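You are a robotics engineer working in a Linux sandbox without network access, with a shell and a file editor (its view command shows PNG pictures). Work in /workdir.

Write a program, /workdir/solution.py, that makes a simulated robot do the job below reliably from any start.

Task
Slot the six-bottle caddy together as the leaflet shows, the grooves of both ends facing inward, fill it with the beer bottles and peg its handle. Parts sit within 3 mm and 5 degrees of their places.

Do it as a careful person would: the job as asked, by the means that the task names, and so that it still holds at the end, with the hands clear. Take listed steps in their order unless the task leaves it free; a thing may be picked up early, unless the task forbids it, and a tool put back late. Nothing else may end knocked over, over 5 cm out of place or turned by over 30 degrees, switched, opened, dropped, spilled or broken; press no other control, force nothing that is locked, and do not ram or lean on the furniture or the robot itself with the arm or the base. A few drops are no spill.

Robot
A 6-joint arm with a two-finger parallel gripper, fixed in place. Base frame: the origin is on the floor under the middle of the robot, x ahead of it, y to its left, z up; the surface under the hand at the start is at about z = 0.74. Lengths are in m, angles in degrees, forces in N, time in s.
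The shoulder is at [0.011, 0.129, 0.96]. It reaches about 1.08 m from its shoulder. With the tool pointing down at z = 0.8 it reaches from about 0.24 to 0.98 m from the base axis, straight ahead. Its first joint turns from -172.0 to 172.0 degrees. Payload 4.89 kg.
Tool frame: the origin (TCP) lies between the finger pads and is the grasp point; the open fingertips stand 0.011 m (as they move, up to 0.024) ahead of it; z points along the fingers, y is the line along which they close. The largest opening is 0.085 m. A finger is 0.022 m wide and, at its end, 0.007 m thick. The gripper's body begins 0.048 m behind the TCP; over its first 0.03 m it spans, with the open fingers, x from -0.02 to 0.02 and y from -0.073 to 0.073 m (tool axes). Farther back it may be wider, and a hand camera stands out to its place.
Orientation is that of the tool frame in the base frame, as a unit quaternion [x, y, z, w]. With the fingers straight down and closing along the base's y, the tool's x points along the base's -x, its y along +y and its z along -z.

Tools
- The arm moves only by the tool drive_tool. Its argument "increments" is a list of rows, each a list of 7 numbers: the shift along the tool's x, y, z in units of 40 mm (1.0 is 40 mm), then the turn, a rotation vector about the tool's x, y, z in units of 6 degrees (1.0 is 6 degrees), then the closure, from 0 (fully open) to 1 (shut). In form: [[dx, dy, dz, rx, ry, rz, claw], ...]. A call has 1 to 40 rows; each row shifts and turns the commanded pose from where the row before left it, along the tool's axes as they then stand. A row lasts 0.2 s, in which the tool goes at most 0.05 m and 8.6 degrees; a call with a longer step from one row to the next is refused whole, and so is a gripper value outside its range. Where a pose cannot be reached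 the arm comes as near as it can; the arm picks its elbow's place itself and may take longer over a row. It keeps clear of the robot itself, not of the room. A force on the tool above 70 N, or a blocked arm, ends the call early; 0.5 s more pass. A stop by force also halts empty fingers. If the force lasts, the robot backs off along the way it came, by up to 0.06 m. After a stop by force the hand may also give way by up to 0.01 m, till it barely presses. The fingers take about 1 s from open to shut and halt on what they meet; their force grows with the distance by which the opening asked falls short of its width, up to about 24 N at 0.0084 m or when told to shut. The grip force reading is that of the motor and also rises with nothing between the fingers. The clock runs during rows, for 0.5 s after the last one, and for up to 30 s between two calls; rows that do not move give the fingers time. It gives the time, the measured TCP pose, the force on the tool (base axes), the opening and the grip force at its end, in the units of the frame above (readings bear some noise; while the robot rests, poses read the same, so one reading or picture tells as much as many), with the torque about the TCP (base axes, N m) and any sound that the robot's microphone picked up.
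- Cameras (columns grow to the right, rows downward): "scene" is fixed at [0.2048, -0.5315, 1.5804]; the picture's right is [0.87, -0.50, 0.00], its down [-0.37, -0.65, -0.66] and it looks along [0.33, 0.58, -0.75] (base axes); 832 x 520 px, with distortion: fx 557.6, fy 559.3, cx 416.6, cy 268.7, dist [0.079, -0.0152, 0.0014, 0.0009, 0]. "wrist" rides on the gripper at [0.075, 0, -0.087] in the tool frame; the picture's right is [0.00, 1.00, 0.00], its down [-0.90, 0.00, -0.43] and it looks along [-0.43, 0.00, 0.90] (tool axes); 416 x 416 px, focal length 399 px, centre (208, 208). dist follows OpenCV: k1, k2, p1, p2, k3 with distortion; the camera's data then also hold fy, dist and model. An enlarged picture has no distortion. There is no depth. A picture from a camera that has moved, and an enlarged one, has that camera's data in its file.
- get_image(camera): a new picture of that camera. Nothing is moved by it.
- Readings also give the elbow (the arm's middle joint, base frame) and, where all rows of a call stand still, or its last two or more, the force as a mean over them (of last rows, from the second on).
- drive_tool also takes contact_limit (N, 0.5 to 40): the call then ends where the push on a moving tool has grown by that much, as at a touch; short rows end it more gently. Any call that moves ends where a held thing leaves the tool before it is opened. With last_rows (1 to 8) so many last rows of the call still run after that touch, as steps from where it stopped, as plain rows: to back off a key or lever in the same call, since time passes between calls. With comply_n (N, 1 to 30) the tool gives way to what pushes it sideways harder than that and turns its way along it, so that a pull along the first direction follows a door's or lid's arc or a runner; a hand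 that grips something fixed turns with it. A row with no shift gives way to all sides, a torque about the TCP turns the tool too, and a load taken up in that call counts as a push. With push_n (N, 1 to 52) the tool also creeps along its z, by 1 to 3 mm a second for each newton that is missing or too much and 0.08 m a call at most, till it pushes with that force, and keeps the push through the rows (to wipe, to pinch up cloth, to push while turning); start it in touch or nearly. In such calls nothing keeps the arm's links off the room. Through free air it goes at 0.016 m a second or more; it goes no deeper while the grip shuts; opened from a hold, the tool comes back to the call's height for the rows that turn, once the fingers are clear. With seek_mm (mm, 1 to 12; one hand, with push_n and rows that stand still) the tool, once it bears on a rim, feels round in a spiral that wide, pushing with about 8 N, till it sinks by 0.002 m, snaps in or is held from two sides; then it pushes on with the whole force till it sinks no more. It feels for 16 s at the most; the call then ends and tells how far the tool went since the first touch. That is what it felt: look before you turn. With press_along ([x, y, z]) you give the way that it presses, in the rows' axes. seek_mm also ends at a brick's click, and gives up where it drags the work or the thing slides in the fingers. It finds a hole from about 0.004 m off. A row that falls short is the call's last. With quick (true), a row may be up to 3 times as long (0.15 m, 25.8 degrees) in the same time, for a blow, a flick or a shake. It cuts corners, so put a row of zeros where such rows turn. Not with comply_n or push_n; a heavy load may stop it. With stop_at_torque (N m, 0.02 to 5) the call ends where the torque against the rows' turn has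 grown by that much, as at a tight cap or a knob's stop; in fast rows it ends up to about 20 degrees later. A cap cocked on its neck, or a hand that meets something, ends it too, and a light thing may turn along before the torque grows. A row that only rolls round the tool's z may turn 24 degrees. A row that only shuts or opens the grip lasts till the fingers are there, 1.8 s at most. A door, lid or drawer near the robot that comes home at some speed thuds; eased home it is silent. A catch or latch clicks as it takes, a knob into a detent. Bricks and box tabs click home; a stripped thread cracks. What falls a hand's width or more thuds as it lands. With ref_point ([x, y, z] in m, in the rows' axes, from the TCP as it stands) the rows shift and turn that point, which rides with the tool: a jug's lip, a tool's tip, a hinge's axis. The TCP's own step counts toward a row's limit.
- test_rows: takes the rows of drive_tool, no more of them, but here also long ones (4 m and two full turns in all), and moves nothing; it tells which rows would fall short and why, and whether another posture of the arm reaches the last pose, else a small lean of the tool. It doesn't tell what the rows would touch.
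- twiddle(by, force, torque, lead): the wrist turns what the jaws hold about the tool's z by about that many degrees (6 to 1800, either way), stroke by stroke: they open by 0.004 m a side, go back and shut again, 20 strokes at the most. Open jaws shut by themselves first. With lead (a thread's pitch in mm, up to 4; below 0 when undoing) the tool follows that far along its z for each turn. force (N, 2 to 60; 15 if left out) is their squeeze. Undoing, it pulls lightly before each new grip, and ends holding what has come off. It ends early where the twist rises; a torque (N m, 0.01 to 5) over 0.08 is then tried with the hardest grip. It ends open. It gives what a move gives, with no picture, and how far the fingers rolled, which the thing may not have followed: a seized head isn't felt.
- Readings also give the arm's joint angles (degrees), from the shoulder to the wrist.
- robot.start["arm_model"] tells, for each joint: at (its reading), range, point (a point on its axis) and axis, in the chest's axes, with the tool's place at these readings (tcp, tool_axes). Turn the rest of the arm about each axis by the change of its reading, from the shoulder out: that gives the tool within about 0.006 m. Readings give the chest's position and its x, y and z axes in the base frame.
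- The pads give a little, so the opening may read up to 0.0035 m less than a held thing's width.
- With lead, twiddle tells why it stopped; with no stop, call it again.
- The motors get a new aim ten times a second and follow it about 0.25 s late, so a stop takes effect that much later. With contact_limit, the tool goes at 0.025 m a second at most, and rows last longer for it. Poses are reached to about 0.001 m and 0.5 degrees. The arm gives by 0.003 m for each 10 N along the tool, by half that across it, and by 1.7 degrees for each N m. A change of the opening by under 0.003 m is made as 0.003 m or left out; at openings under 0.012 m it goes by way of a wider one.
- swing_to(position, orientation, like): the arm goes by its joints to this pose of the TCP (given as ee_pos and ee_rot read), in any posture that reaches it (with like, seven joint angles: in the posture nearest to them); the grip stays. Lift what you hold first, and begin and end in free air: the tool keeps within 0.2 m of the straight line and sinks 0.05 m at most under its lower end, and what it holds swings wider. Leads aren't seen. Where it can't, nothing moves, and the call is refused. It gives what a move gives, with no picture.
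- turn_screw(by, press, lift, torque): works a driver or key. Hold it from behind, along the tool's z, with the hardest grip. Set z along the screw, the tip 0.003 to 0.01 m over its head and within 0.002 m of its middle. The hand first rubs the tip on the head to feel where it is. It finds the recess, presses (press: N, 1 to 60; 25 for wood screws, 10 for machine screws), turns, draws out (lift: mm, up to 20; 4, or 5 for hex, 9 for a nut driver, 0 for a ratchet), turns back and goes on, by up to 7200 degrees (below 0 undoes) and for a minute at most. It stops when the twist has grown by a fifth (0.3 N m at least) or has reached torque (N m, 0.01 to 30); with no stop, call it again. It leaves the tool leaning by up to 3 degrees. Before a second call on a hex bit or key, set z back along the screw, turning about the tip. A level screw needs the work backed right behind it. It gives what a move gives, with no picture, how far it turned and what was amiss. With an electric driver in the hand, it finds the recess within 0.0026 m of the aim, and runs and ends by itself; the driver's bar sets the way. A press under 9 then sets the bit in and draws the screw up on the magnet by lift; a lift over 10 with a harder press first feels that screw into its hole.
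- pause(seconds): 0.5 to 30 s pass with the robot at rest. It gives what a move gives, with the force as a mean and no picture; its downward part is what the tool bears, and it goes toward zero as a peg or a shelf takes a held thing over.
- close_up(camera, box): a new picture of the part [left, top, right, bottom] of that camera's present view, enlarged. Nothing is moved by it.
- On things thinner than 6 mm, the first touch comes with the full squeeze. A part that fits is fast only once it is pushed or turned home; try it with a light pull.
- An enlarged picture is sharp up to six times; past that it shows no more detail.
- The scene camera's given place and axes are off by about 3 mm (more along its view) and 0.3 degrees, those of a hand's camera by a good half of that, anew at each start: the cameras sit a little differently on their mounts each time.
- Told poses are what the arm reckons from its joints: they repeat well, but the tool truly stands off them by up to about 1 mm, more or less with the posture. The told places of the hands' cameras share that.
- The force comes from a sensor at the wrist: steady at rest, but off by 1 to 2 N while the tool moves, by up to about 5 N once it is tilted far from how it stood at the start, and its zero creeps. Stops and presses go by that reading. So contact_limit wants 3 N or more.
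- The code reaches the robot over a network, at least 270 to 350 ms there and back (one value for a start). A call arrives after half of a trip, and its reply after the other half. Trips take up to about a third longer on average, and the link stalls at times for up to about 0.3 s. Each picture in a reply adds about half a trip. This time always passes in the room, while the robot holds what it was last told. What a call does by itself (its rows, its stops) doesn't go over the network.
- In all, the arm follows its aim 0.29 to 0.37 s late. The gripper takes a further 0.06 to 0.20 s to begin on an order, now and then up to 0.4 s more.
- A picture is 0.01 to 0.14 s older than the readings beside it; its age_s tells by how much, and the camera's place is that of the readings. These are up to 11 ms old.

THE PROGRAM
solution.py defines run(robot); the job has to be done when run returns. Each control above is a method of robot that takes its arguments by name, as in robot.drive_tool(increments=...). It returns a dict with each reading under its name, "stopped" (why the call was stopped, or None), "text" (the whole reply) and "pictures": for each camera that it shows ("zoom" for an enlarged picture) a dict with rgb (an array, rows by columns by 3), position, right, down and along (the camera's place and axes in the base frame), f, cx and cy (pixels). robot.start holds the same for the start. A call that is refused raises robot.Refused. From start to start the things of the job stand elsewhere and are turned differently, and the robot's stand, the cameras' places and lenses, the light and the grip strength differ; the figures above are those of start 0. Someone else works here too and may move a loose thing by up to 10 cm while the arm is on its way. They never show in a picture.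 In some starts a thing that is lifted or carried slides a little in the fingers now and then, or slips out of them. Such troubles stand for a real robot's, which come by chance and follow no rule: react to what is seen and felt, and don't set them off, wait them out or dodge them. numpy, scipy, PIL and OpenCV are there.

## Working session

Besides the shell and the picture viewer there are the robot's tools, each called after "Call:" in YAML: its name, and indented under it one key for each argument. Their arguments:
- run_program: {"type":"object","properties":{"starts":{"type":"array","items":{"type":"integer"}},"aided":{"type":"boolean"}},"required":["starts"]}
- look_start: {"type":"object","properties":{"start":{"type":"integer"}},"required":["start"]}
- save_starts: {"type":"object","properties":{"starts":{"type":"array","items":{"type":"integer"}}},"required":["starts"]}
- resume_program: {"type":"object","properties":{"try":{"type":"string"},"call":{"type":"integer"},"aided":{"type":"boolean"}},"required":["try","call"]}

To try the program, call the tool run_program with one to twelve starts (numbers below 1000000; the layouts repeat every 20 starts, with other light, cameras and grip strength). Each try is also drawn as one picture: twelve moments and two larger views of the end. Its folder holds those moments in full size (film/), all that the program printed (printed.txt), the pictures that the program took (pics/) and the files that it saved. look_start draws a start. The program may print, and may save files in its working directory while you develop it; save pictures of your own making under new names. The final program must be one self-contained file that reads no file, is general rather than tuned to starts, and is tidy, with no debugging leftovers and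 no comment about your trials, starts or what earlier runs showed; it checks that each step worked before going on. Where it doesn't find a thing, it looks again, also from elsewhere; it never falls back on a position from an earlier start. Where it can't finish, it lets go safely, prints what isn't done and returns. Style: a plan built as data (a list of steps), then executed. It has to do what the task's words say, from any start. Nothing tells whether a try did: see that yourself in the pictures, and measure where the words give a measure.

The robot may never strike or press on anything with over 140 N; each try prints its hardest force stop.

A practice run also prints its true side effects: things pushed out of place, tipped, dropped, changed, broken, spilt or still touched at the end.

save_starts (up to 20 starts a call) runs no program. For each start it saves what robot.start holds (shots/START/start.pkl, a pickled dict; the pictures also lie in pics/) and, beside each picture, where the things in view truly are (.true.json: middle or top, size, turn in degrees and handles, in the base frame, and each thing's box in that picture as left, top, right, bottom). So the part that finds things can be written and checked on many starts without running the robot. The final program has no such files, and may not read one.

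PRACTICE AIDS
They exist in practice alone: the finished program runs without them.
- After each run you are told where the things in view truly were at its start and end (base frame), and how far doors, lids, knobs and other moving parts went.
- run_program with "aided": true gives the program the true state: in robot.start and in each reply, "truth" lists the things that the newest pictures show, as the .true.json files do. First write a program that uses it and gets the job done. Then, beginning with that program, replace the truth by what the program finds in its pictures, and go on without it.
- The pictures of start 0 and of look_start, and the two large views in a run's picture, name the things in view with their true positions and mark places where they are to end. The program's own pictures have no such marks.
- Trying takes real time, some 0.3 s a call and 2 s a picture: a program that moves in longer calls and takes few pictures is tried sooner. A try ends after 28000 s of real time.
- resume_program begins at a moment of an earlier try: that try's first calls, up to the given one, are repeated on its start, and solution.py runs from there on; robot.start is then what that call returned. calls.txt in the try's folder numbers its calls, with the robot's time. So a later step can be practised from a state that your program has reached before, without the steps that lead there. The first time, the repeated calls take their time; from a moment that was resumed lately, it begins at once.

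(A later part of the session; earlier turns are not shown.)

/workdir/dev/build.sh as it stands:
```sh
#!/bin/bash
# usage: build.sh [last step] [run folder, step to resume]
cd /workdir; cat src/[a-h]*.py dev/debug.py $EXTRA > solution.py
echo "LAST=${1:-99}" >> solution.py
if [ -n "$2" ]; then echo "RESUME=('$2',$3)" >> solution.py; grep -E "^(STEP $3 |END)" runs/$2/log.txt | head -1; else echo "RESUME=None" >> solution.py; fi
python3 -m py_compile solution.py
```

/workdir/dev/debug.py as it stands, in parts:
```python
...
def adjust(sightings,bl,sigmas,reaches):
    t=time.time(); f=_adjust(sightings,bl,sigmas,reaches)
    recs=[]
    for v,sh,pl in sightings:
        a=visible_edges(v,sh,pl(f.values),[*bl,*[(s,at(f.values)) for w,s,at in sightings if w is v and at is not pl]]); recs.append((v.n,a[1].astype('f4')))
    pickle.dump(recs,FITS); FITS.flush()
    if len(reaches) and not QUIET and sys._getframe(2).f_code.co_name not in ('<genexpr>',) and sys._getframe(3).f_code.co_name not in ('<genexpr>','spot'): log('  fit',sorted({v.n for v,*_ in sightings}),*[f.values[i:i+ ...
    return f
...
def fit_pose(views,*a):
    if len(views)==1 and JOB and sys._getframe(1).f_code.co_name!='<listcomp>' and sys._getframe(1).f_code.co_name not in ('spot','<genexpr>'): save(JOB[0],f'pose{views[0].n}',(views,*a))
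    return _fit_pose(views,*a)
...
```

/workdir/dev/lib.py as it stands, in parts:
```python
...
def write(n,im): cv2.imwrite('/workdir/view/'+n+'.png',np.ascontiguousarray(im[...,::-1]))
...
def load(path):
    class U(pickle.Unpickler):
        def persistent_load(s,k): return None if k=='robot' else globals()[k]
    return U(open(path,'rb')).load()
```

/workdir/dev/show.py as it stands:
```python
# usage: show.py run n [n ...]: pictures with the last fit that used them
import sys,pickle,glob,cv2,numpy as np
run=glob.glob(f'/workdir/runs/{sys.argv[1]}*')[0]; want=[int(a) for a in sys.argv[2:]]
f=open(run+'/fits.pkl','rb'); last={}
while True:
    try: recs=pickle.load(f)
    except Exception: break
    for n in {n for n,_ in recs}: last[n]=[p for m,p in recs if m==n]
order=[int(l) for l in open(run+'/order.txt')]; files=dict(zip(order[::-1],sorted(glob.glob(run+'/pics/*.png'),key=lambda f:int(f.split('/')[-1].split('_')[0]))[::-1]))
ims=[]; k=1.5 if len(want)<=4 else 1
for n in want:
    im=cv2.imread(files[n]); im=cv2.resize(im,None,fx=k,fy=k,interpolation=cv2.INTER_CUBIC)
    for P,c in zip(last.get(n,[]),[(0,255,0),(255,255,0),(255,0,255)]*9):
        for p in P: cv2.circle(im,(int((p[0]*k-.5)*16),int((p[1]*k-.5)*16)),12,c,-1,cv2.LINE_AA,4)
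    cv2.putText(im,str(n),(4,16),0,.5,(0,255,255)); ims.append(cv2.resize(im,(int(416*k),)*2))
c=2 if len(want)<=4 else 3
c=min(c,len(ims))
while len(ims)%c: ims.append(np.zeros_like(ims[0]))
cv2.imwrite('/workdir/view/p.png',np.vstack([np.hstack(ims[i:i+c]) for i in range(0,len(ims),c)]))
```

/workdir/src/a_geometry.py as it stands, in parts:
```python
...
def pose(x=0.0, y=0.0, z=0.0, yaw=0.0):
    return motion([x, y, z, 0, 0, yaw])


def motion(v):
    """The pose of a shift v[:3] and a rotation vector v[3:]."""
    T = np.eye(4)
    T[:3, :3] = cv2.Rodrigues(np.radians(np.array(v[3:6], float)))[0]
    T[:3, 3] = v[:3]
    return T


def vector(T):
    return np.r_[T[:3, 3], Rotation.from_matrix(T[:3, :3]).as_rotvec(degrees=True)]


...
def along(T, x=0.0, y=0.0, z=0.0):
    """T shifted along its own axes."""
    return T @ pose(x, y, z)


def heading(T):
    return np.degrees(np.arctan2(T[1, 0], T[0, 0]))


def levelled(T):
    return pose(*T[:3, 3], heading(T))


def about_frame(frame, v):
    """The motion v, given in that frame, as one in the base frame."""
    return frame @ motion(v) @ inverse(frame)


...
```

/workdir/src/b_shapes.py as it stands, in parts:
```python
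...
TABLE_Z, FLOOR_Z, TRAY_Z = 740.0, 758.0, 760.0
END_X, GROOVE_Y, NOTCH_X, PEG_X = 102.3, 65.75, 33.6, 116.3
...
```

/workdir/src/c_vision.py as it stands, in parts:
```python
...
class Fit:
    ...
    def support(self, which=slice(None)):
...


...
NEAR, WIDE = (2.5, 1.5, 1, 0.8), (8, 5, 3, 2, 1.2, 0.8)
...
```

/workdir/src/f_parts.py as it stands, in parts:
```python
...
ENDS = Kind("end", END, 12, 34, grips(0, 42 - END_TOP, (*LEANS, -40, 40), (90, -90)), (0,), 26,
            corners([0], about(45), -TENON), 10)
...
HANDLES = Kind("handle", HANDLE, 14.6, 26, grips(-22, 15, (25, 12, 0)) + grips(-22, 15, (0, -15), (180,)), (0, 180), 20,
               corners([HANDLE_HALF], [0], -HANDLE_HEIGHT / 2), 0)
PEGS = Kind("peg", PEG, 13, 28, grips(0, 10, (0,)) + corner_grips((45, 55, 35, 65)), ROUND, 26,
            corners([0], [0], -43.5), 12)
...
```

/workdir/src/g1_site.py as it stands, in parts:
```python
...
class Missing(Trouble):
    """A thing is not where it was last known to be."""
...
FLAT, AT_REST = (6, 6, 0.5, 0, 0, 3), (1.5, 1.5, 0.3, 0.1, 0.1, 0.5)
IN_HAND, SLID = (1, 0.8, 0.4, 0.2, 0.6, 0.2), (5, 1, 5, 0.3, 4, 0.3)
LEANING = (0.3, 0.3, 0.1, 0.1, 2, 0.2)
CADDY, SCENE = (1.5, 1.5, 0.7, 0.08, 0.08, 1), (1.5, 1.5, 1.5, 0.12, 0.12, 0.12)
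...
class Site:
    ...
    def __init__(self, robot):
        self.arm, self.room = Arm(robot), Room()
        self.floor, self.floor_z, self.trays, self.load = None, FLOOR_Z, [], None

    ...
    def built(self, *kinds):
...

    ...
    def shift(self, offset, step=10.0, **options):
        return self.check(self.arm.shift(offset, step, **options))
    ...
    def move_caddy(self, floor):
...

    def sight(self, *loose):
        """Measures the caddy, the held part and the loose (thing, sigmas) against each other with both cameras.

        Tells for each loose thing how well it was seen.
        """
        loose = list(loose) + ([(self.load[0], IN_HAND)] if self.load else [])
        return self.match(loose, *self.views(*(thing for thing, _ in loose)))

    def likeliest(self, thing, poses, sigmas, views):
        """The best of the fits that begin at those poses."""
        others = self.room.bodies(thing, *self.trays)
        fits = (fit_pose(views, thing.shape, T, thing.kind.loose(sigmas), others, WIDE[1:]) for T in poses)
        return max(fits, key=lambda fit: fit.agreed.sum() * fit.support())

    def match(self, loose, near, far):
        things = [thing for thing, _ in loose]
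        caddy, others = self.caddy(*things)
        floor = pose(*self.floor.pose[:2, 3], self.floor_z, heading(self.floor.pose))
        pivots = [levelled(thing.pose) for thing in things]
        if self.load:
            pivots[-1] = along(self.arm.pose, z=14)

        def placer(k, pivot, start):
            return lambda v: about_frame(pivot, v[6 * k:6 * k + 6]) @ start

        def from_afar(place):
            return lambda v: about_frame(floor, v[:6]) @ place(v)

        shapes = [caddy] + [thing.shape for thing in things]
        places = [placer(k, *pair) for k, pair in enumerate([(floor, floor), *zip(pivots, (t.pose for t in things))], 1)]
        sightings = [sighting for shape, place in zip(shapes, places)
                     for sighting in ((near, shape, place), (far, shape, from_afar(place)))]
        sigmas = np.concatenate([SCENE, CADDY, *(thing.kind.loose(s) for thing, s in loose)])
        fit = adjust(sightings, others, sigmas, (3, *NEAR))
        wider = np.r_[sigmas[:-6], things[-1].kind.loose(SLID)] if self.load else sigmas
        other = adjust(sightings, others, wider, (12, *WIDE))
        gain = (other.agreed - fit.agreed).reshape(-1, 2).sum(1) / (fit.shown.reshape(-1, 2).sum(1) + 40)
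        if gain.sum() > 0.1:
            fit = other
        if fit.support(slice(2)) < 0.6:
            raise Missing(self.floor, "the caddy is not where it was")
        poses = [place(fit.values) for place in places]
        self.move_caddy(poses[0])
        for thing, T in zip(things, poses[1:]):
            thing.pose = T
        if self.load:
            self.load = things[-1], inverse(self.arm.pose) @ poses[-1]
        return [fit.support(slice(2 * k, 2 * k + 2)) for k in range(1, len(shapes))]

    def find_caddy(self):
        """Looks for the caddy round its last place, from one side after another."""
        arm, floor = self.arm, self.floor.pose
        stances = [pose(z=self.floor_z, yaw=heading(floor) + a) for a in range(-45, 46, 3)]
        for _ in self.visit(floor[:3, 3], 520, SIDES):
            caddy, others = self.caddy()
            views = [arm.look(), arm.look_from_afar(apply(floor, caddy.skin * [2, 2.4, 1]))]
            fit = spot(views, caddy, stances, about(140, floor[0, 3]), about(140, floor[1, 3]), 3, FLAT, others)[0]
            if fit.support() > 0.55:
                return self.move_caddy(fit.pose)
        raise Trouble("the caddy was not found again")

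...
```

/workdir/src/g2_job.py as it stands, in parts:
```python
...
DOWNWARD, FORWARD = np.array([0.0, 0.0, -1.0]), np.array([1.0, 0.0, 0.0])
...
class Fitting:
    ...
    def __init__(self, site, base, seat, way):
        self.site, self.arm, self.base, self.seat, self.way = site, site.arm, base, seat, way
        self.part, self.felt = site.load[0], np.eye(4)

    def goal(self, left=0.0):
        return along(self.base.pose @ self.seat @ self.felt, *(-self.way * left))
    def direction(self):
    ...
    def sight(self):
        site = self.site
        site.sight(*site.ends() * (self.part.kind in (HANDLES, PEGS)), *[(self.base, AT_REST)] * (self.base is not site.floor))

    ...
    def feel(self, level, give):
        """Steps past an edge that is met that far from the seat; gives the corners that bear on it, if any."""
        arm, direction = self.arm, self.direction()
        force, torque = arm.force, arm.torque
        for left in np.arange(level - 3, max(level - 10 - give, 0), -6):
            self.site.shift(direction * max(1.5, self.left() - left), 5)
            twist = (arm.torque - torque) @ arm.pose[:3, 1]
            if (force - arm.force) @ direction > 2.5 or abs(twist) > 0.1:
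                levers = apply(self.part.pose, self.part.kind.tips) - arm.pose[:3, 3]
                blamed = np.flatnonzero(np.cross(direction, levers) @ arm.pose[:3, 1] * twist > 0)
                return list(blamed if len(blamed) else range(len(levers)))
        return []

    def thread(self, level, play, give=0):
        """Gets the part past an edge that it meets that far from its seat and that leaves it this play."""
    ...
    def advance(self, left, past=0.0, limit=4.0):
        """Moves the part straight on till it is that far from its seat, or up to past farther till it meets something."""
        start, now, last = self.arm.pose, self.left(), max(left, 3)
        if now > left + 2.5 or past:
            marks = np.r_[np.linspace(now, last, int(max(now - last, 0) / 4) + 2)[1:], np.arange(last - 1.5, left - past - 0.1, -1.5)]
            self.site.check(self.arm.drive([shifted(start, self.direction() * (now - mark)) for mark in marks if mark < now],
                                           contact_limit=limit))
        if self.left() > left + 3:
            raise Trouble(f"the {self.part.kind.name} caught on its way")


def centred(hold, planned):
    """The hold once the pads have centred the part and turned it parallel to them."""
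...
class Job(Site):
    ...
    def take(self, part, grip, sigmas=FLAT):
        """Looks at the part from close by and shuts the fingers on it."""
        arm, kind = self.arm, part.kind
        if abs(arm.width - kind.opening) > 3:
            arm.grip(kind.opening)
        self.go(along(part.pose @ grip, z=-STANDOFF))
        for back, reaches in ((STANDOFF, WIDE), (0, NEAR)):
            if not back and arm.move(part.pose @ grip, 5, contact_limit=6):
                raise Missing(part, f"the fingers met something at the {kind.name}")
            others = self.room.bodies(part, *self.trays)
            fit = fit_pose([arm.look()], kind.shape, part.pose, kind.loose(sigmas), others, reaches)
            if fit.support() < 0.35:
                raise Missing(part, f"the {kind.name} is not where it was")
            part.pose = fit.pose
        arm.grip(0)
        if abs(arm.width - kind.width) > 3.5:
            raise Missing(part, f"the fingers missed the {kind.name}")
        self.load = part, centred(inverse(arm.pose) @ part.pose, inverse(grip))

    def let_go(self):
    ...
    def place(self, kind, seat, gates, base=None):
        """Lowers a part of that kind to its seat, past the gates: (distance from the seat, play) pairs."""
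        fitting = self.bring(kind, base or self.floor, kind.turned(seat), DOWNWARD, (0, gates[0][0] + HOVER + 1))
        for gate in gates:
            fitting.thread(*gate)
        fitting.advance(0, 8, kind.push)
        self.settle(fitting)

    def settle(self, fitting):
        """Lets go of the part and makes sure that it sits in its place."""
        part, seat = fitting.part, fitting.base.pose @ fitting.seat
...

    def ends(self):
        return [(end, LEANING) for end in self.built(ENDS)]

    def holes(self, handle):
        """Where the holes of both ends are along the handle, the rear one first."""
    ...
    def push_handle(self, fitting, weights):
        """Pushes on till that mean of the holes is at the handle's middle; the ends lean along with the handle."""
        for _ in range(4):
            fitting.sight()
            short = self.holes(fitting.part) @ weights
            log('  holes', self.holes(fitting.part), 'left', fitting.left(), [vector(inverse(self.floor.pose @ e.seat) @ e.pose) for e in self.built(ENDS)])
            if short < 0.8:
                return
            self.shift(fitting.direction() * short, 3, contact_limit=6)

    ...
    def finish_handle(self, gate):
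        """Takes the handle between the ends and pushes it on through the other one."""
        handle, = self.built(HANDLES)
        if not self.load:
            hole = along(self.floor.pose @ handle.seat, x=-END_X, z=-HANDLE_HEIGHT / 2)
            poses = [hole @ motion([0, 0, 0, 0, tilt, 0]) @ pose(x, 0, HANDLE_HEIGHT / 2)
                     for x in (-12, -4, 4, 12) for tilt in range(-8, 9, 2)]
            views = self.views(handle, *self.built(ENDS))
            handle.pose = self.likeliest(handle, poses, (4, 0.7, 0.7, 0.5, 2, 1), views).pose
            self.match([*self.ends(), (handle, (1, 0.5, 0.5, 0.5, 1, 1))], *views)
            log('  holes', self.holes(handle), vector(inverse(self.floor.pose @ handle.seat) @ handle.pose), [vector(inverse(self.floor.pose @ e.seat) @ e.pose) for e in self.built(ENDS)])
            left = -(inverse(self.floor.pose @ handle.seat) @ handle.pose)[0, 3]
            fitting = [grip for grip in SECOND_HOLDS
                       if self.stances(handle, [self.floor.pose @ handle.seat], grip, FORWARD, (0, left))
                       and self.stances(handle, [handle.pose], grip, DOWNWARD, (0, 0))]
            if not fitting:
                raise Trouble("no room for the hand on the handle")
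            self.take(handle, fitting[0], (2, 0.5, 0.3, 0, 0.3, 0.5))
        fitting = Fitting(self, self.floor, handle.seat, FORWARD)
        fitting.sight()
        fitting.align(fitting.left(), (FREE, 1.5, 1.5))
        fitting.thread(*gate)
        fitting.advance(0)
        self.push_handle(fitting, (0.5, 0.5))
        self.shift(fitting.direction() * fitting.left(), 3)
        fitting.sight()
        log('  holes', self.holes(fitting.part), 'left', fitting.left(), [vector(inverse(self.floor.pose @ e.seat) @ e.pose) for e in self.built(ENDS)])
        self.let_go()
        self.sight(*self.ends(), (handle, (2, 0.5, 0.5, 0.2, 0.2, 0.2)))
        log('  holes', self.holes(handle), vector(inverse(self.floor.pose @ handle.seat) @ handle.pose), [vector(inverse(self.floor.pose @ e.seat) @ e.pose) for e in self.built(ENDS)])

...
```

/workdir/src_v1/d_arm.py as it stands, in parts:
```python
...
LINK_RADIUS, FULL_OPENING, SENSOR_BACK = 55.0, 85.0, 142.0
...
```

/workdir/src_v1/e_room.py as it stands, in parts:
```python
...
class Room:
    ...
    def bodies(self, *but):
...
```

View /workdir/view/p.png

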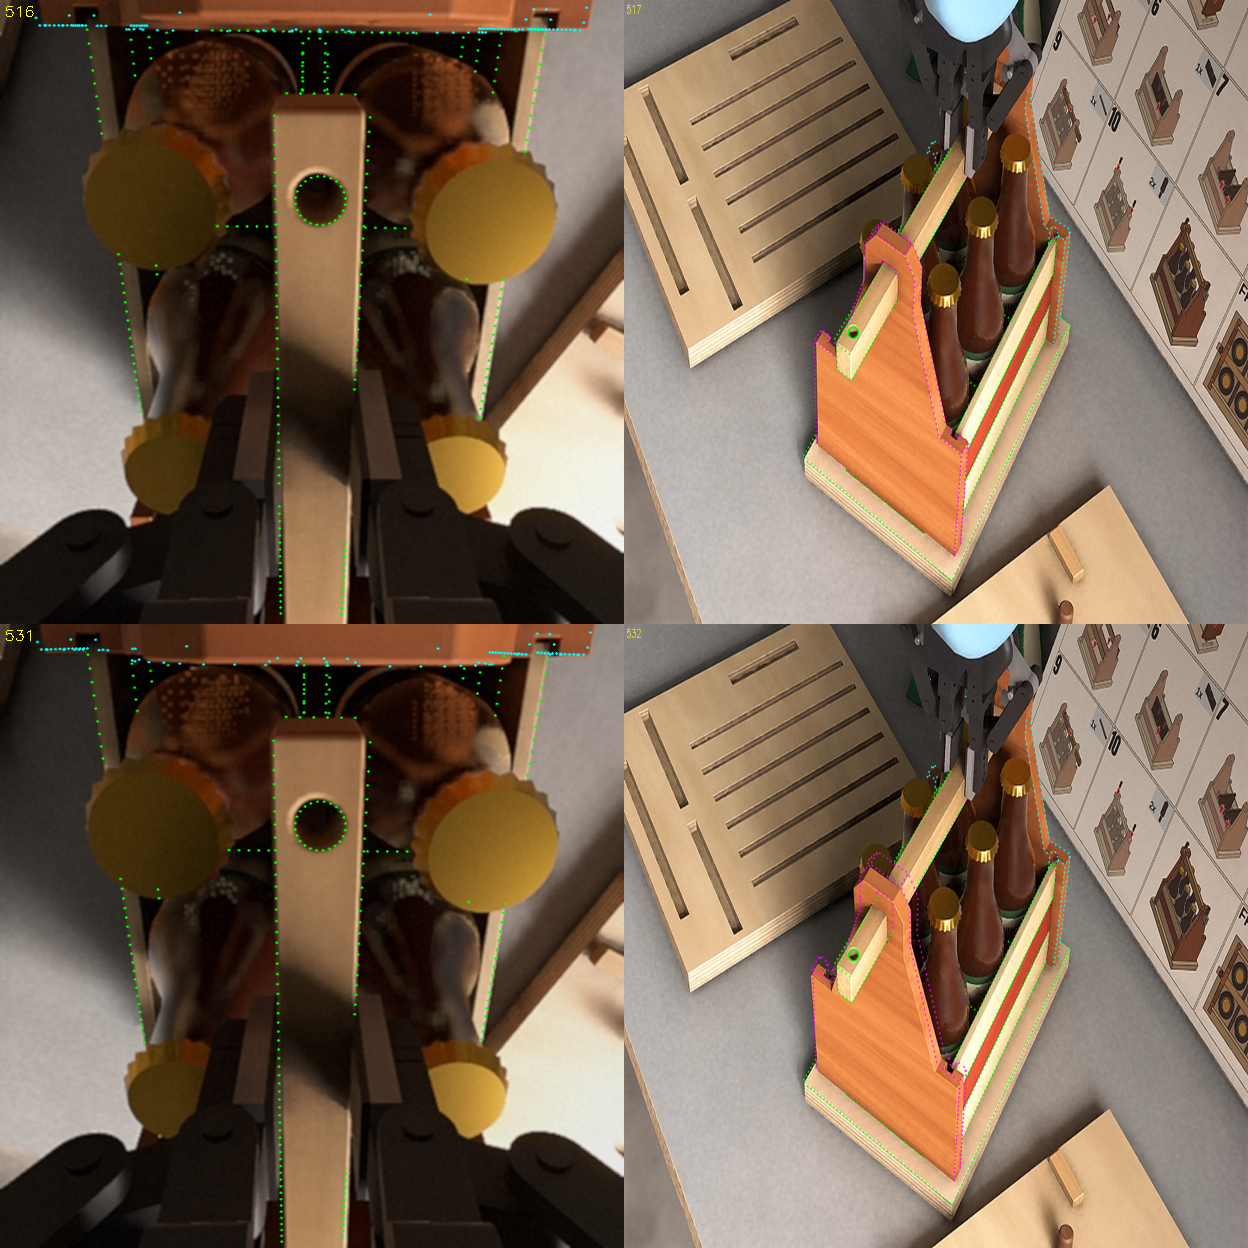

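```bash
cd /workdir && python3 - <<'E'
p='src/g1_site.py'; s=open(p).read()
old=s[s.index("    def sight(self, *loose):"):s.index("    def match(self")]
new='''    def sight(self, *loose):
        """Measures the caddy, the held part and the loose (thing, sigmas) against each other with both cameras.

        Tells for each loose thing how well it was seen.
        """
        loose = list(loose) + ([(self.load[0], IN_HAND)] if self.load else [])
        views = self.views(*(thing for thing, _ in loose), *self.built(ENDS))
        ends = self.built(ENDS) if self.built(HANDLES) else []
        for end in ends:
            poses = [self.floor.pose @ end.seat @ motion([0, 0, 0, 0, lean, 0]) for lean in (0, -1.2, 1.2, -2.4, 2.4)]
            end.pose = self.likeliest(end, poses, (1, 1, 1, 0, 1, 0), views).pose
            end.pose = poses[0] @ motion(vector(inverse(poses[0]) @ end.pose) * [0, 0, 0, 0, 1, 0])
        return self.match([(end, LEANING) for end in ends] + loose, *views)[len(ends):]

    def likeliest(self, thing, poses, sigmas, views):
        """The best of the fits that begin at those poses."""
        others = self.room.bodies(thing, *self.trays)
        fits = (fit_pose(views, thing.shape, T, thing.kind.loose(sigmas), others, WIDE[1:]) for T in poses)
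        return max(fits, key=lambda fit: fit.agreed.sum() * fit.support())

'''
s=s.replace(old,new)
s=s.replace("LEANING = (0.3, 0.3, 0.1, 0.1, 2, 0.2)","LEANING = (0.3, 0.3, 0.1, 0.1, 0.7, 0.2)")
open(p,'w').write(s)
p='src/g2_job.py'; s=open(p).read()
s=s.replace('''        site = self.site
        site.sight(*site.ends() * (self.part.kind in (HANDLES, PEGS)), *[(self.base, AT_REST)] * (self.base is not site.floor))''','''        self.site.sight(*([] if self.base is self.site.floor else [(self.base, AT_REST)]))''')
s=s.replace('''    def ends(self):
        return [(end, LEANING) for end in self.built(ENDS)]

''','')
s=s.replace('''        fitting.thread(*gate)
        fitting.advance(END_X)
        self.push_handle(fitting, (1, 0))
        self.let_go()
        fitting.part.seat = fitting.seat
''','''        fitting.thread(*gate)
        fitting.advance(END_X)
        fitting.part.seat = fitting.seat
        self.push_handle(fitting, (1, 0))
        self.let_go()
''')
s=s.replace('''            views = self.views(handle, *self.built(ENDS))
            handle.pose = self.likeliest(handle, poses, (4, 0.7, 0.7, 0.5, 2, 1), views).pose
            self.match([*self.ends(), (handle, (1, 0.5, 0.5, 0.5, 1, 1))], *views)
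''','''            handle.pose = self.likeliest(handle, poses, (4, 0.7, 0.7, 0.5, 2, 1), self.views(handle)).pose
            self.sight((handle, (1, 0.5, 0.5, 0.5, 1, 1)))
''')
s=s.replace('''        fitting.advance(0)
        self.push_handle(fitting, (0.5, 0.5))''','''        fitting.advance(12)
        self.shift(DOWNWARD * 2.5, 3)
        fitting.advance(0)
        self.push_handle(fitting, (0.5, 0.5))''')
s=s.replace("self.sight(*self.ends(), (handle,","self.sight((handle,")
s=s.replace('''            twist = (arm.torque - torque) @ arm.pose[:3, 1]
            if (force - arm.force) @ direction > 2.5 or abs(twist) > 0.1:''','''            twist = (arm.torque - torque) @ arm.pose[:3, 1]
            if (force - arm.force) @ direction > 2.5 + self.drag or abs(twist) > 0.1 + self.drag * SENSOR_BACK / 500:''')
s=s.replace('''        self.part, self.felt = site.load[0], np.eye(4)
''','''        self.part, self.felt = site.load[0], np.eye(4)
        self.drag = 2.5 if way is FORWARD else 0.0
''')
s=s.replace("contact_limit=limit))","contact_limit=limit + 2 * self.drag))")
s=s.replace("self.shift(fitting.direction() * short, 3, contact_limit=6)","self.shift(fitting.direction() * short, 3, contact_limit=9)")
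open(p,'w').write(s)
E
grep -E "^STEP 19" runs/020_start0/log.txt; dev/build.sh 21 020_start0 19
```

```text
STEP 19 handle, second end call 502 real 58
STEP 19 handle, second end call 502 real 58
```

Call:
resume_program:
  try: "020_start0"
  call: 502

```text
start 0: the program ran to its end; ended at 1121 s after 39 calls; force stops 0; side effects: none; picture: runs/021_start0/film.png
truly, at the start (base frame, m): caddy floor middle [0.628, 0.085, 0.749], turned -153.0 degrees; caddy end middle [0.632, 0.508, 0.854], turned -90.0 degrees; handle peg middle [0.591, -0.368, 0.762], turned 30.0 degrees; caddy end middle [0.632, -0.336, 0.854], turned 90.0 degrees; maple slat middle [0.614, 0.424, 0.765], turned 0.0 degrees; maple slat middle [0.614, 0.322, 0.765], turned 0.0 degrees; red slat middle [0.614, 0.458, 0.765], turned 0.0 degrees; red slat middle [0.614, 0.356, 0.765], turned 0.0 degrees; maple slat middle [0.614, 0.288, 0.765], turned 0.0 degrees; maple slat middle [0.614, 0.39, 0.765], turned 0.0 degrees; long divider middle [0.435, 0.39, 0.784], turned -90.0 degrees; short divider middle [0.479, 0.463, 0.781], turned -90.0 degrees; short divider middle [0.479, 0.317, 0.781], turned -90.0 degrees; small beer bottle middle [0.472, -0.192, 0.837], turned -150.0 degrees; small beer bottle middle [0.572, -0.192, 0.837], turned -125.0 degrees; small beer bottle middle [0.672, -0.192, 0.837], turned -100.0 degrees
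truly, at the end (base frame, m): caddy floor middle [0.64, 0.091, 0.749], turned -153.0 degrees; caddy end middle [0.737, 0.14, 0.854], turned -153.0 degrees; handle peg middle [0.591, -0.368, 0.762], turned 30.0 degrees; caddy end middle [0.545, 0.042, 0.852], turned 27.0 degrees; handle peg middle [0.622, -0.132, 0.766], turned 90.0 degrees; maple slat middle [0.671, 0.032, 0.772], turned 27.0 degrees; maple slat middle [0.671, 0.032, 0.828], turned 27.0 degrees; red slat middle [0.672, 0.033, 0.8], turned 27.0 degrees; red slat middle [0.611, 0.15, 0.8], turned 27.0 degrees; maple slat middle [0.612, 0.151, 0.828], turned 27.0 degrees; maple slat middle [0.611, 0.149, 0.772], turned 27.0 degrees; long divider middle [0.64, 0.09, 0.785], turned -153.0 degrees; short divider middle [0.61, 0.075, 0.788], turned 117.0 degrees; short divider middle [0.67, 0.106, 0.788], turned 117.0 degrees; small beer bottle middle [0.565, 0.091, 0.841], turned -92.0 degrees; small beer bottle middle [0.625, 0.121, 0.841], turned -99.0 degrees
step 20 peg Trouble('no way to bring the peg to its place')
```

```bash
cd /workdir && awk '/^STEP 19/,0' runs/021_start0/log.txt | grep -v '^    ' | grep -v "  fit" | head -48 | cut -c1-260; grep "  fit" runs/021_start0/log.txt | tail -3 | cut -c1-280
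```

```text
STEP 19 handle, second end call 502 real 0
  holes [ -2.78 208.6 ] [-100.93   -0.05   -0.49   -0.11    0.05    0.01] [array([-0.07, -0.04,  0.02,  0.03, -1.7 , -0.09]), array([ 0.22,  0.07,  0.03, -0.02, -0.52, -0.1 ])]
   d507 t1067 r39 [596.9  68.4 999.7] F [ 0.7 -1.6  0.7] M [-0.04 -0.01  0.03] w26.0    
   d509 t1071 r10 [597.6  68.1 954.3] F [ 0.7 -1.7  0.2] M [-0.02 -0.02  0.04] w26.0 {'contact_limit': 6}   
   d511 t1073 r1 [597.6  68.1 954.4] F [ 0.7 -1.9  0.1] M [-0.04 -0.02  0.04] w14.7    
   d514 t1078 r5 [597.7  69.6 953.3] F [ 0.3 -1.7  0.2] M [-0.   -0.04  0.04] w14.7    
  align 515 [ 0.44 -0.07 -0.15]
   d516 t1083 r15 [649.8  97.  952.6] F [-0.6 -1.3  0. ] M [ 0.01 -0.04  0.02] w14.7 {'contact_limit': 9.0}   
  advance 39.0 -> 39.2
   d519 t1088 r4 [649.2  96.3 953.4] F [ 0.5 -0.6  0.5] M [ 0.06 -0.08 -0.02] w14.7    
   d520 t1090 r4 [649.4  96.3 952.9] F [ 0.2 -0.7  0.2] M [ 0.03 -0.03 -0.02] w14.7    
  align 520 [-0.43  0.19 -0.08]
   d521 t1091 r2 [657.4 100.5 952.8] F [ 0.7 -2.   0.1] M [-0.01 -0.05  0.02] w14.7    
   d522 t1092 r2 [661.4 103.  952.5] F [-0.4 -1.6  0.4] M [-0.01 -0.04  0.01] w14.7    
   d523 t1094 r2 [667.3 105.6 953.1] F [-2.6 -3.7  0.7] M [-0.35  0.36 -0.  ] w14.7    
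  feel [] level 34.0 left 19.2 miss [-19.24   0.23   0.22] felt [0. 0. 0. 0. 0. 0.]
   d524 t1095 r2 [672.7 108.7 953. ] F [-7.5 -5.4  0.7] M [-0.64  1.03  0.01] w14.7 {'contact_limit': 9.0}   
  advance 12.0 -> 13.1
   d525 t1096 r1 [673.1 108.9 952.5] F [-7.2 -4.9  3.7] M [-0.55  1.06  0.02] w14.7    
   d526 t1098 r5 [683.1 114.2 952.6] F [-9.3 -6.8  4.9] M [-0.99  1.46  0.04] w14.7 {'contact_limit': 9.0}   
  advance 0.0 -> 1.4
  holes [-93.24  99.76] left 0.7632368017315798 [array([-0.71,  0.62,  0.36, -0.05,  1.29,  0.25]), array([ 0.75, -1.09,  0.39, -0.01,  2.43,  0.19])]
   d529 t1103 r2 [686.9 116.1 952.3] F [-7.1 -4.9  2.6] M [-0.6   1.19 -0.  ] w14.7 {'contact_limit': 9}   
  holes [-93.27 104.43] left -2.2024670284176295 [array([ 1.28, -0.5 , -0.09,  0.08, -1.81,  0.13]), array([-1.28, -0.13, -0.1 ,  0.01,  4.03,  0.09])]
   d532 t1108 r2 [691.2 118.3 952.2] F [-7.3 -5.6  2.1] M [-0.79  1.37  0.02] w14.7 {'contact_limit': 9}   
  holes [-111.04   99.24] left -6.934043268598657 [array([ 0.5 ,  0.08, -0.03, -0.05, -1.41, -0.13]), array([-0.54,  0.59, -0.05, -0.01, -0.42, -0.13])]
   d535 t1113 r3 [686.6 116.3 951.9] F [-1.4 -3.   3. ] M [-0.4   0.51 -0.01] w14.7    
  holes [-111.89  101.6 ] left -1.5350345028159609 [array([ 0.  , -0.36,  0.11,  0.01, -0.27, -0.06]), array([-0.1 ,  0.67,  0.1 , -0.03, -2.57, -0.09])]
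   d538 t1118 r1 [687.2 116.1 951. ] F [ 0.8 -1.6  0.4] M [-0.02 -0.    0.01] w26.0    
   d539 t1120 r6 [688.4 116.7 995.7] F [ 0.1 -1.3 -0.7] M [-0.    0.    0.01] w26.0    
  holes [-107.01  107.07] [ 0.79  0.02 -2.18  0.04 -1.04 -0.19] [array([-1.97,  0.83, -0.04,  0.07, -1.21,  0.16]), array([ 2.01, -1.42, -0.01,  0.02, -1.87,  0.1 ])]
STEP 20 peg call 541 real 107
FAILED Traceback (most recent call last):
  File "solution.py", line 1427, in run
  File "solution.py", line 1325, in peg
  File "solution.py", line 1248, in place
  File "solution.py", line 1228, in bring
  File "solution.py", line 1391, in g
  File "solution.py", line 1199, in choose
<run_path>.Trouble: no way to bring the peg to its place

  fit [540, 541] [-2.    0.41  0.26 -0.01  0.    0.09] [-0.01  0.01 -0.01 -0.01 -0.15 -0.08] [ 0.01  0.04  0.   -0.01 -0.06  0.01] [-1.78 -0.43 -0.07 -0.    0.   -0.03] sup [0.7  0.89 0.52 0.46 0.   0.59 0.7  0.49] [117 353 189 174   0 244 153 139] 0.3s
  fit [540, 541] [-1.91  1.21  0.2  -0.01  0.   -0.1 ] [-0.05 -0.2   0.    0.08 -0.86  0.06] [ 0.1  -0.03  0.01  0.    1.31  0.  ] [-2.52 -0.46 -0.09 -0.   -0.02  0.02] sup [0.75 0.88 0.5  0.46 0.   0.69 0.66 0.58] [115 365 178 177   0 244 150 148] 0.4s
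    fitting = self.bring(kind, base or self.floor, kind.turned(seat), DOWNWARD, (0, gates[0][0] + HOVER + 1))
```

```bash
cd /workdir && python3 dev/show.py 021 527 528 536 540
```

```text
(no output)
```

View /workdir/view/p.png

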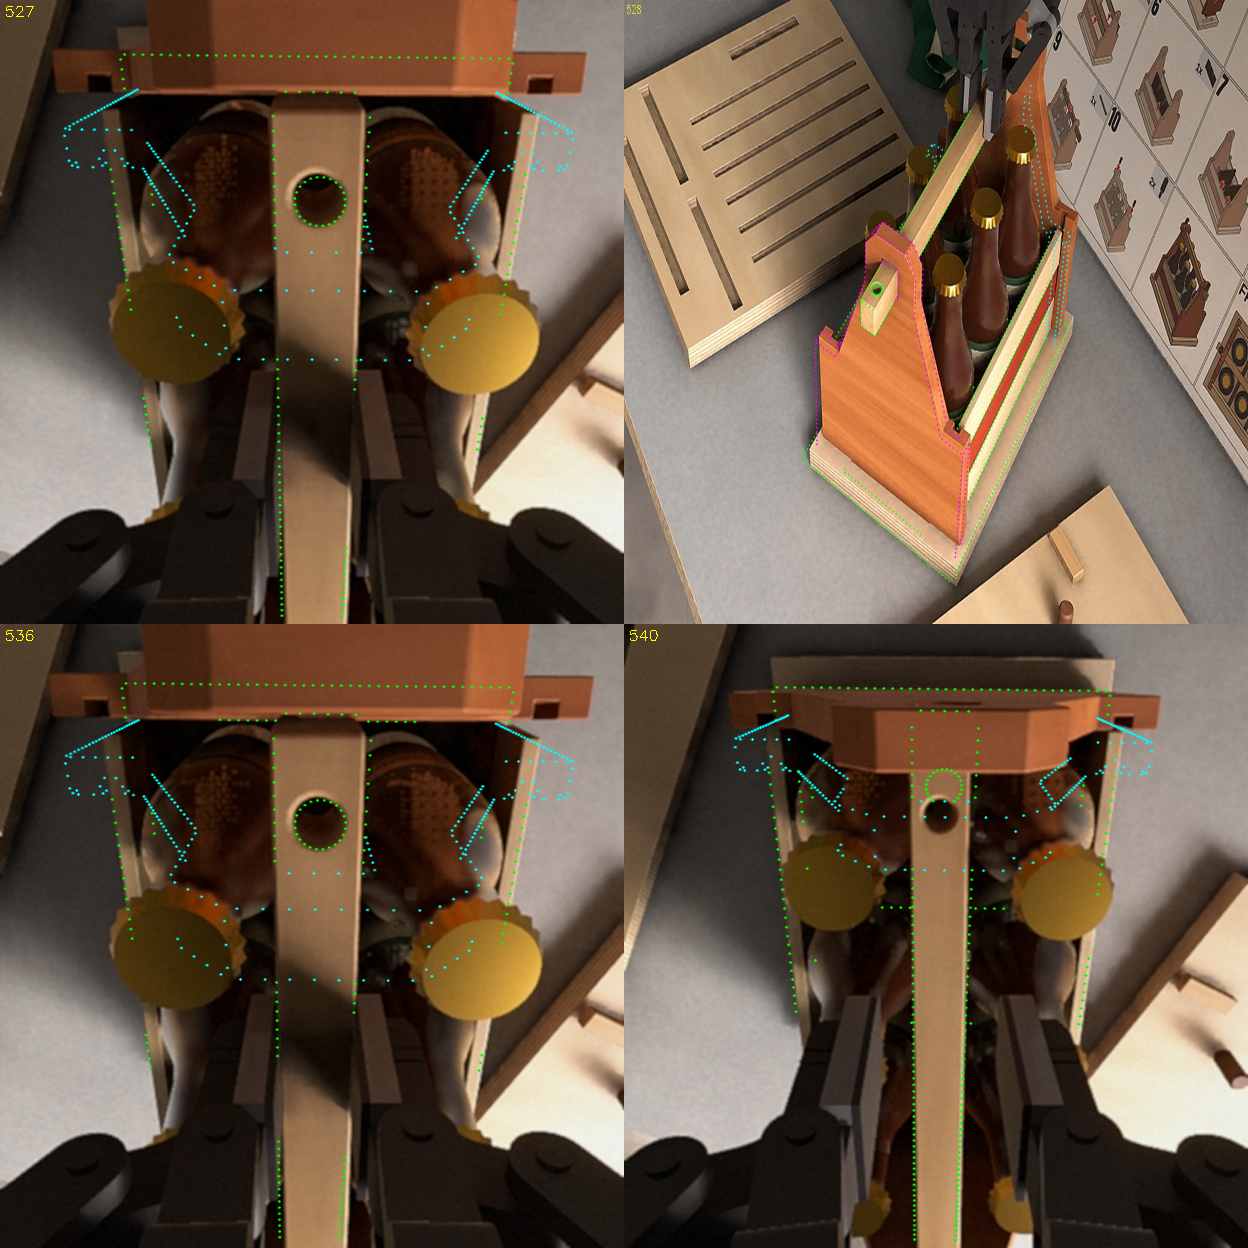

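```bash
cd /workdir && grep "  fit" runs/021_start0/log.txt | sed -n 1,10p | cut -c1-280; python3 - <<'E'
p='src/g1_site.py'; s=open(p).read()
old=s[s.index("    def match(self"):s.index("    def find_caddy")]
new='''    def match(self, loose, near, far):
        things = [thing for thing, _ in loose]
        caddy, others = self.caddy(*things)
        floor = pose(*self.floor.pose[:2, 3], self.floor_z, heading(self.floor.pose))
        starts = [floor] + [thing.pose for thing in things]
        pivots = [levelled(T) for T in starts]
        if self.load:
            starts[-1], pivots[-1] = self.arm.pose @ self.gripped, along(self.arm.pose, z=14)

        def placer(k, pivot, start):
            return lambda v: about_frame(pivot, v[6 * k:6 * k + 6]) @ start

        def from_afar(place):
            return lambda v: about_frame(floor, v[:6]) @ place(v)

        shapes = [caddy] + [thing.shape for thing in things]
        places = [placer(k, *pair) for k, pair in enumerate(zip(pivots, starts), 1)]
        sightings = [sighting for shape, place in zip(shapes, places)
                     for sighting in ((near, shape, place), (far, shape, from_afar(place)))]
        sigmas = np.concatenate([SCENE, CADDY, *(thing.kind.loose(s) for thing, s in loose)])
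        fit = adjust(sightings, others, sigmas, (3, *NEAR))
        wider = np.r_[sigmas[:-6], things[-1].kind.loose(SLID)] if self.load else sigmas
        other = adjust(sightings, others, wider, (12, *WIDE))
        gain = (other.agreed - fit.agreed).reshape(-1, 2).sum(1) / (fit.shown.reshape(-1, 2).sum(1) + 40)
        slid = self.load and gain[-1] > 0.2
        if slid or gain.max() > 0.2:
            fit = other
        if fit.support(slice(2)) < 0.6:
            raise Missing(self.floor, "the caddy is not where it was")
        poses = [place(fit.values) for place in places]
        self.move_caddy(poses[0])
        for thing, T in zip(things, poses[1:]):
            thing.pose = T
        if self.load:
            self.load = things[-1], inverse(self.arm.pose) @ poses[-1]
            self.gripped = self.load[1] if slid else self.gripped
        return [fit.support(slice(2 * k, 2 * k + 2)) for k in range(1, len(shapes))]

'''
s=s.replace(old,new)
s=s.replace("self.floor, self.floor_z, self.trays, self.load = None, FLOOR_Z, [], None","self.floor, self.floor_z, self.trays = None, FLOOR_Z, []\n        self.load, self.gripped = None, None")
open(p,'w').write(s)
p='src/g2_job.py'; s=open(p).read()
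s=s.replace('''        self.load = part, centred(inverse(arm.pose) @ part.pose, inverse(grip))
''','''        self.gripped = centred(inverse(arm.pose) @ part.pose, inverse(grip))
        self.load = part, self.gripped
''')
s=s.replace('''            twist = (arm.torque - torque) @ arm.pose[:3, 1]
            if (force - arm.force) @ direction > 2.5 + self.drag or abs(twist) > 0.1 + self.drag * SENSOR_BACK / 500:''','''            twist = (arm.torque - torque) @ arm.pose[:3, 1] * (self.way is DOWNWARD)
            if (force - arm.force) @ direction > 2.5 or abs(twist) > 0.1:''')
s=s.replace('''        self.drag = 2.5 if way is FORWARD else 0.0
''','')
s=s.replace("contact_limit=limit + 2 * self.drag))","contact_limit=limit))")
s=s.replace("self.shift(fitting.direction() * short, 3, contact_limit=9)","self.shift(fitting.direction() * short, 3, contact_limit=4)")
open(p,'w').write(s)
E
dev/build.sh 21 020_start0 19
```

```text
  fit [505, 506] [-0.1  -0.05  0.41 -0.01  0.    0.08] [ 0.04 -0.14 -0.01  0.04  0.13 -0.01] [ 0.11 -0.12  0.01 -0.02  0.62 -0.02] [ 0.47  0.27 -0.31 -0.03 -0.12 -0.01] sup [0.86 0.95 0.71 0.93 0.77 0.83 0.94 0.97] [ 96 340  45 202 188 164 216 198] 0.5s
  fit [505, 506] [-0.2  -0.03  0.42 -0.02  0.    0.09] [ 0.05 -0.13 -0.01  0.03  0.27 -0.01] [ 0.14 -0.12  0.   -0.01  0.56 -0.02] [ 0.44  0.27 -0.3  -0.02 -0.11 -0.01] sup [0.9  0.96 0.73 0.9  0.76 0.81 0.94 0.96] [ 96 339  45 201 188 164 216 198] 0.8s
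  fit [508] [ 0.91 -0.64  0.    0.    0.03 -0.85] sup [0.68] [144] 0.0s
  fit [510] [ 0.6  -0.25  0.03  0.   -0.05  0.17] sup [0.73] [139] 0.0s
  fit [512, 513] [-0.19 -0.96  0.46 -0.01  0.    0.12] [-0.06  0.06  0.   -0.01 -0.47  0.02] [ 0.1  -0.11 -0.    0.02  0.72  0.02] [-0.    1.03  0.1   0.01  0.38  0.29] sup [0.82 0.96 0.   0.95 0.36 0.76 0.93 0.74] [224 340   0 123  48 211 117 135] 0.5s
  fit [512, 513] [-0.22 -0.92  0.44 -0.01 -0.    0.12] [-0.04  0.06  0.   -0.02 -0.43  0.  ] [ 0.1  -0.1  -0.01  0.01  0.68  0.  ] [ 0.63  0.97 -1.74  0.02  1.42  0.57] sup [0.81 0.97 0.   0.95 0.36 0.76 0.9  0.96] [224 340   0 130  48 211 119 134] 0.7s
  fit [517, 518] [-0.48 -0.5   0.51 -0.01  0.    0.02] [-0.01 -0.09 -0.    0.02  0.02 -0.01] [0.02 0.   0.   0.01 0.31 0.01] [-0.02 -0.04 -0.03  0.    0.24  0.02] sup [0.81 0.92 0.8  0.89 0.   0.73 0.87 0.94] [138 345 106 136   0 232 120 128] 0.5s
  fit [517, 518] [-0.48 -0.5   0.5  -0.01  0.    0.03] [-0.   -0.06 -0.    0.01  0.02 -0.  ] [0.01 0.02 0.   0.   0.34 0.  ] [ 0.02 -0.05 -0.19  0.    0.34  0.02] sup [0.81 0.92 0.8  0.89 0.   0.73 0.85 0.93] [138 345 106 134   0 232 120 128] 0.7s
  fit [527, 528] [-0.72  0.76  0.14 -0.   -0.01 -0.18] [ 0.01  0.18 -0.   -0.05  0.02  0.07] [ 0.03 -0.01  0.   -0.    0.52  0.01] [-0.44 -0.08 -0.05 -0.    0.34  0.05] sup [0.5  0.93 0.55 0.45 0.   0.52 0.79 0.88] [100 336 236 136   0 244  98 126] 0.6s
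  fit [527, 528] [-1.16  0.68  0.1  -0.   -0.01 -0.15] [-0.01 -0.1  -0.    0.03 -0.82  0.01] [ 0.03 -0.    0.   -0.    0.42  0.  ] [-0.39 -0.11  0.24  0.    1.    0.14] sup [0.46 0.93 0.52 0.39 0.   0.49 0.82 0.97] [ 95 341 232 138   0 244  99 124] 0.8s
STEP 19 handle, second end call 502 real 58
```

Call:
resume_program:
  try: "020_start0"
  call: 502

```text
start 0: the program ran to its end; ended at 1195 s after 79 calls; force stops 0; side effects: none; picture: runs/022_start0/film.png
truly, at the start (base frame, m): caddy floor middle [0.628, 0.085, 0.749], turned -153.0 degrees; caddy end middle [0.632, 0.508, 0.854], turned -90.0 degrees; handle peg middle [0.591, -0.368, 0.762], turned 30.0 degrees; caddy end middle [0.632, -0.336, 0.854], turned 90.0 degrees; maple slat middle [0.614, 0.424, 0.765], turned 0.0 degrees; maple slat middle [0.614, 0.322, 0.765], turned 0.0 degrees; red slat middle [0.614, 0.458, 0.765], turned 0.0 degrees; red slat middle [0.614, 0.356, 0.765], turned 0.0 degrees; maple slat middle [0.614, 0.288, 0.765], turned 0.0 degrees; maple slat middle [0.614, 0.39, 0.765], turned 0.0 degrees; long divider middle [0.435, 0.39, 0.784], turned -90.0 degrees; short divider middle [0.479, 0.463, 0.781], turned -90.0 degrees; short divider middle [0.479, 0.317, 0.781], turned -90.0 degrees; small beer bottle middle [0.472, -0.192, 0.837], turned -150.0 degrees; small beer bottle middle [0.572, -0.192, 0.837], turned -125.0 degrees; small beer bottle middle [0.672, -0.192, 0.837], turned -100.0 degrees
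truly, at the end (base frame, m): caddy floor middle [0.628, 0.085, 0.749], turned -153.0 degrees; caddy end middle [0.72, 0.132, 0.852], turned -153.0 degrees; handle peg middle [0.591, -0.368, 0.762], turned 30.0 degrees; caddy end middle [0.538, 0.039, 0.852], turned 27.0 degrees; handle peg middle [0.73, 0.138, 0.952], turned 117.0 degrees; maple slat middle [0.659, 0.026, 0.772], turned 27.0 degrees; maple slat middle [0.659, 0.026, 0.828], turned 27.0 degrees; red slat middle [0.659, 0.027, 0.8], turned 27.0 degrees; red slat middle [0.599, 0.144, 0.8], turned 27.0 degrees; maple slat middle [0.599, 0.144, 0.828], turned 27.0 degrees; maple slat middle [0.599, 0.144, 0.772], turned 27.0 degrees; long divider middle [0.628, 0.085, 0.785], turned -153.0 degrees; short divider middle [0.599, 0.07, 0.788], turned 117.0 degrees; short divider middle [0.658, 0.1, 0.788], turned 117.0 degrees; small beer bottle middle [0.553, 0.085, 0.841], turned -92.0 degrees; small beer bottle middle [0.614, 0.115, 0.841], turned -99.0 degrees
```

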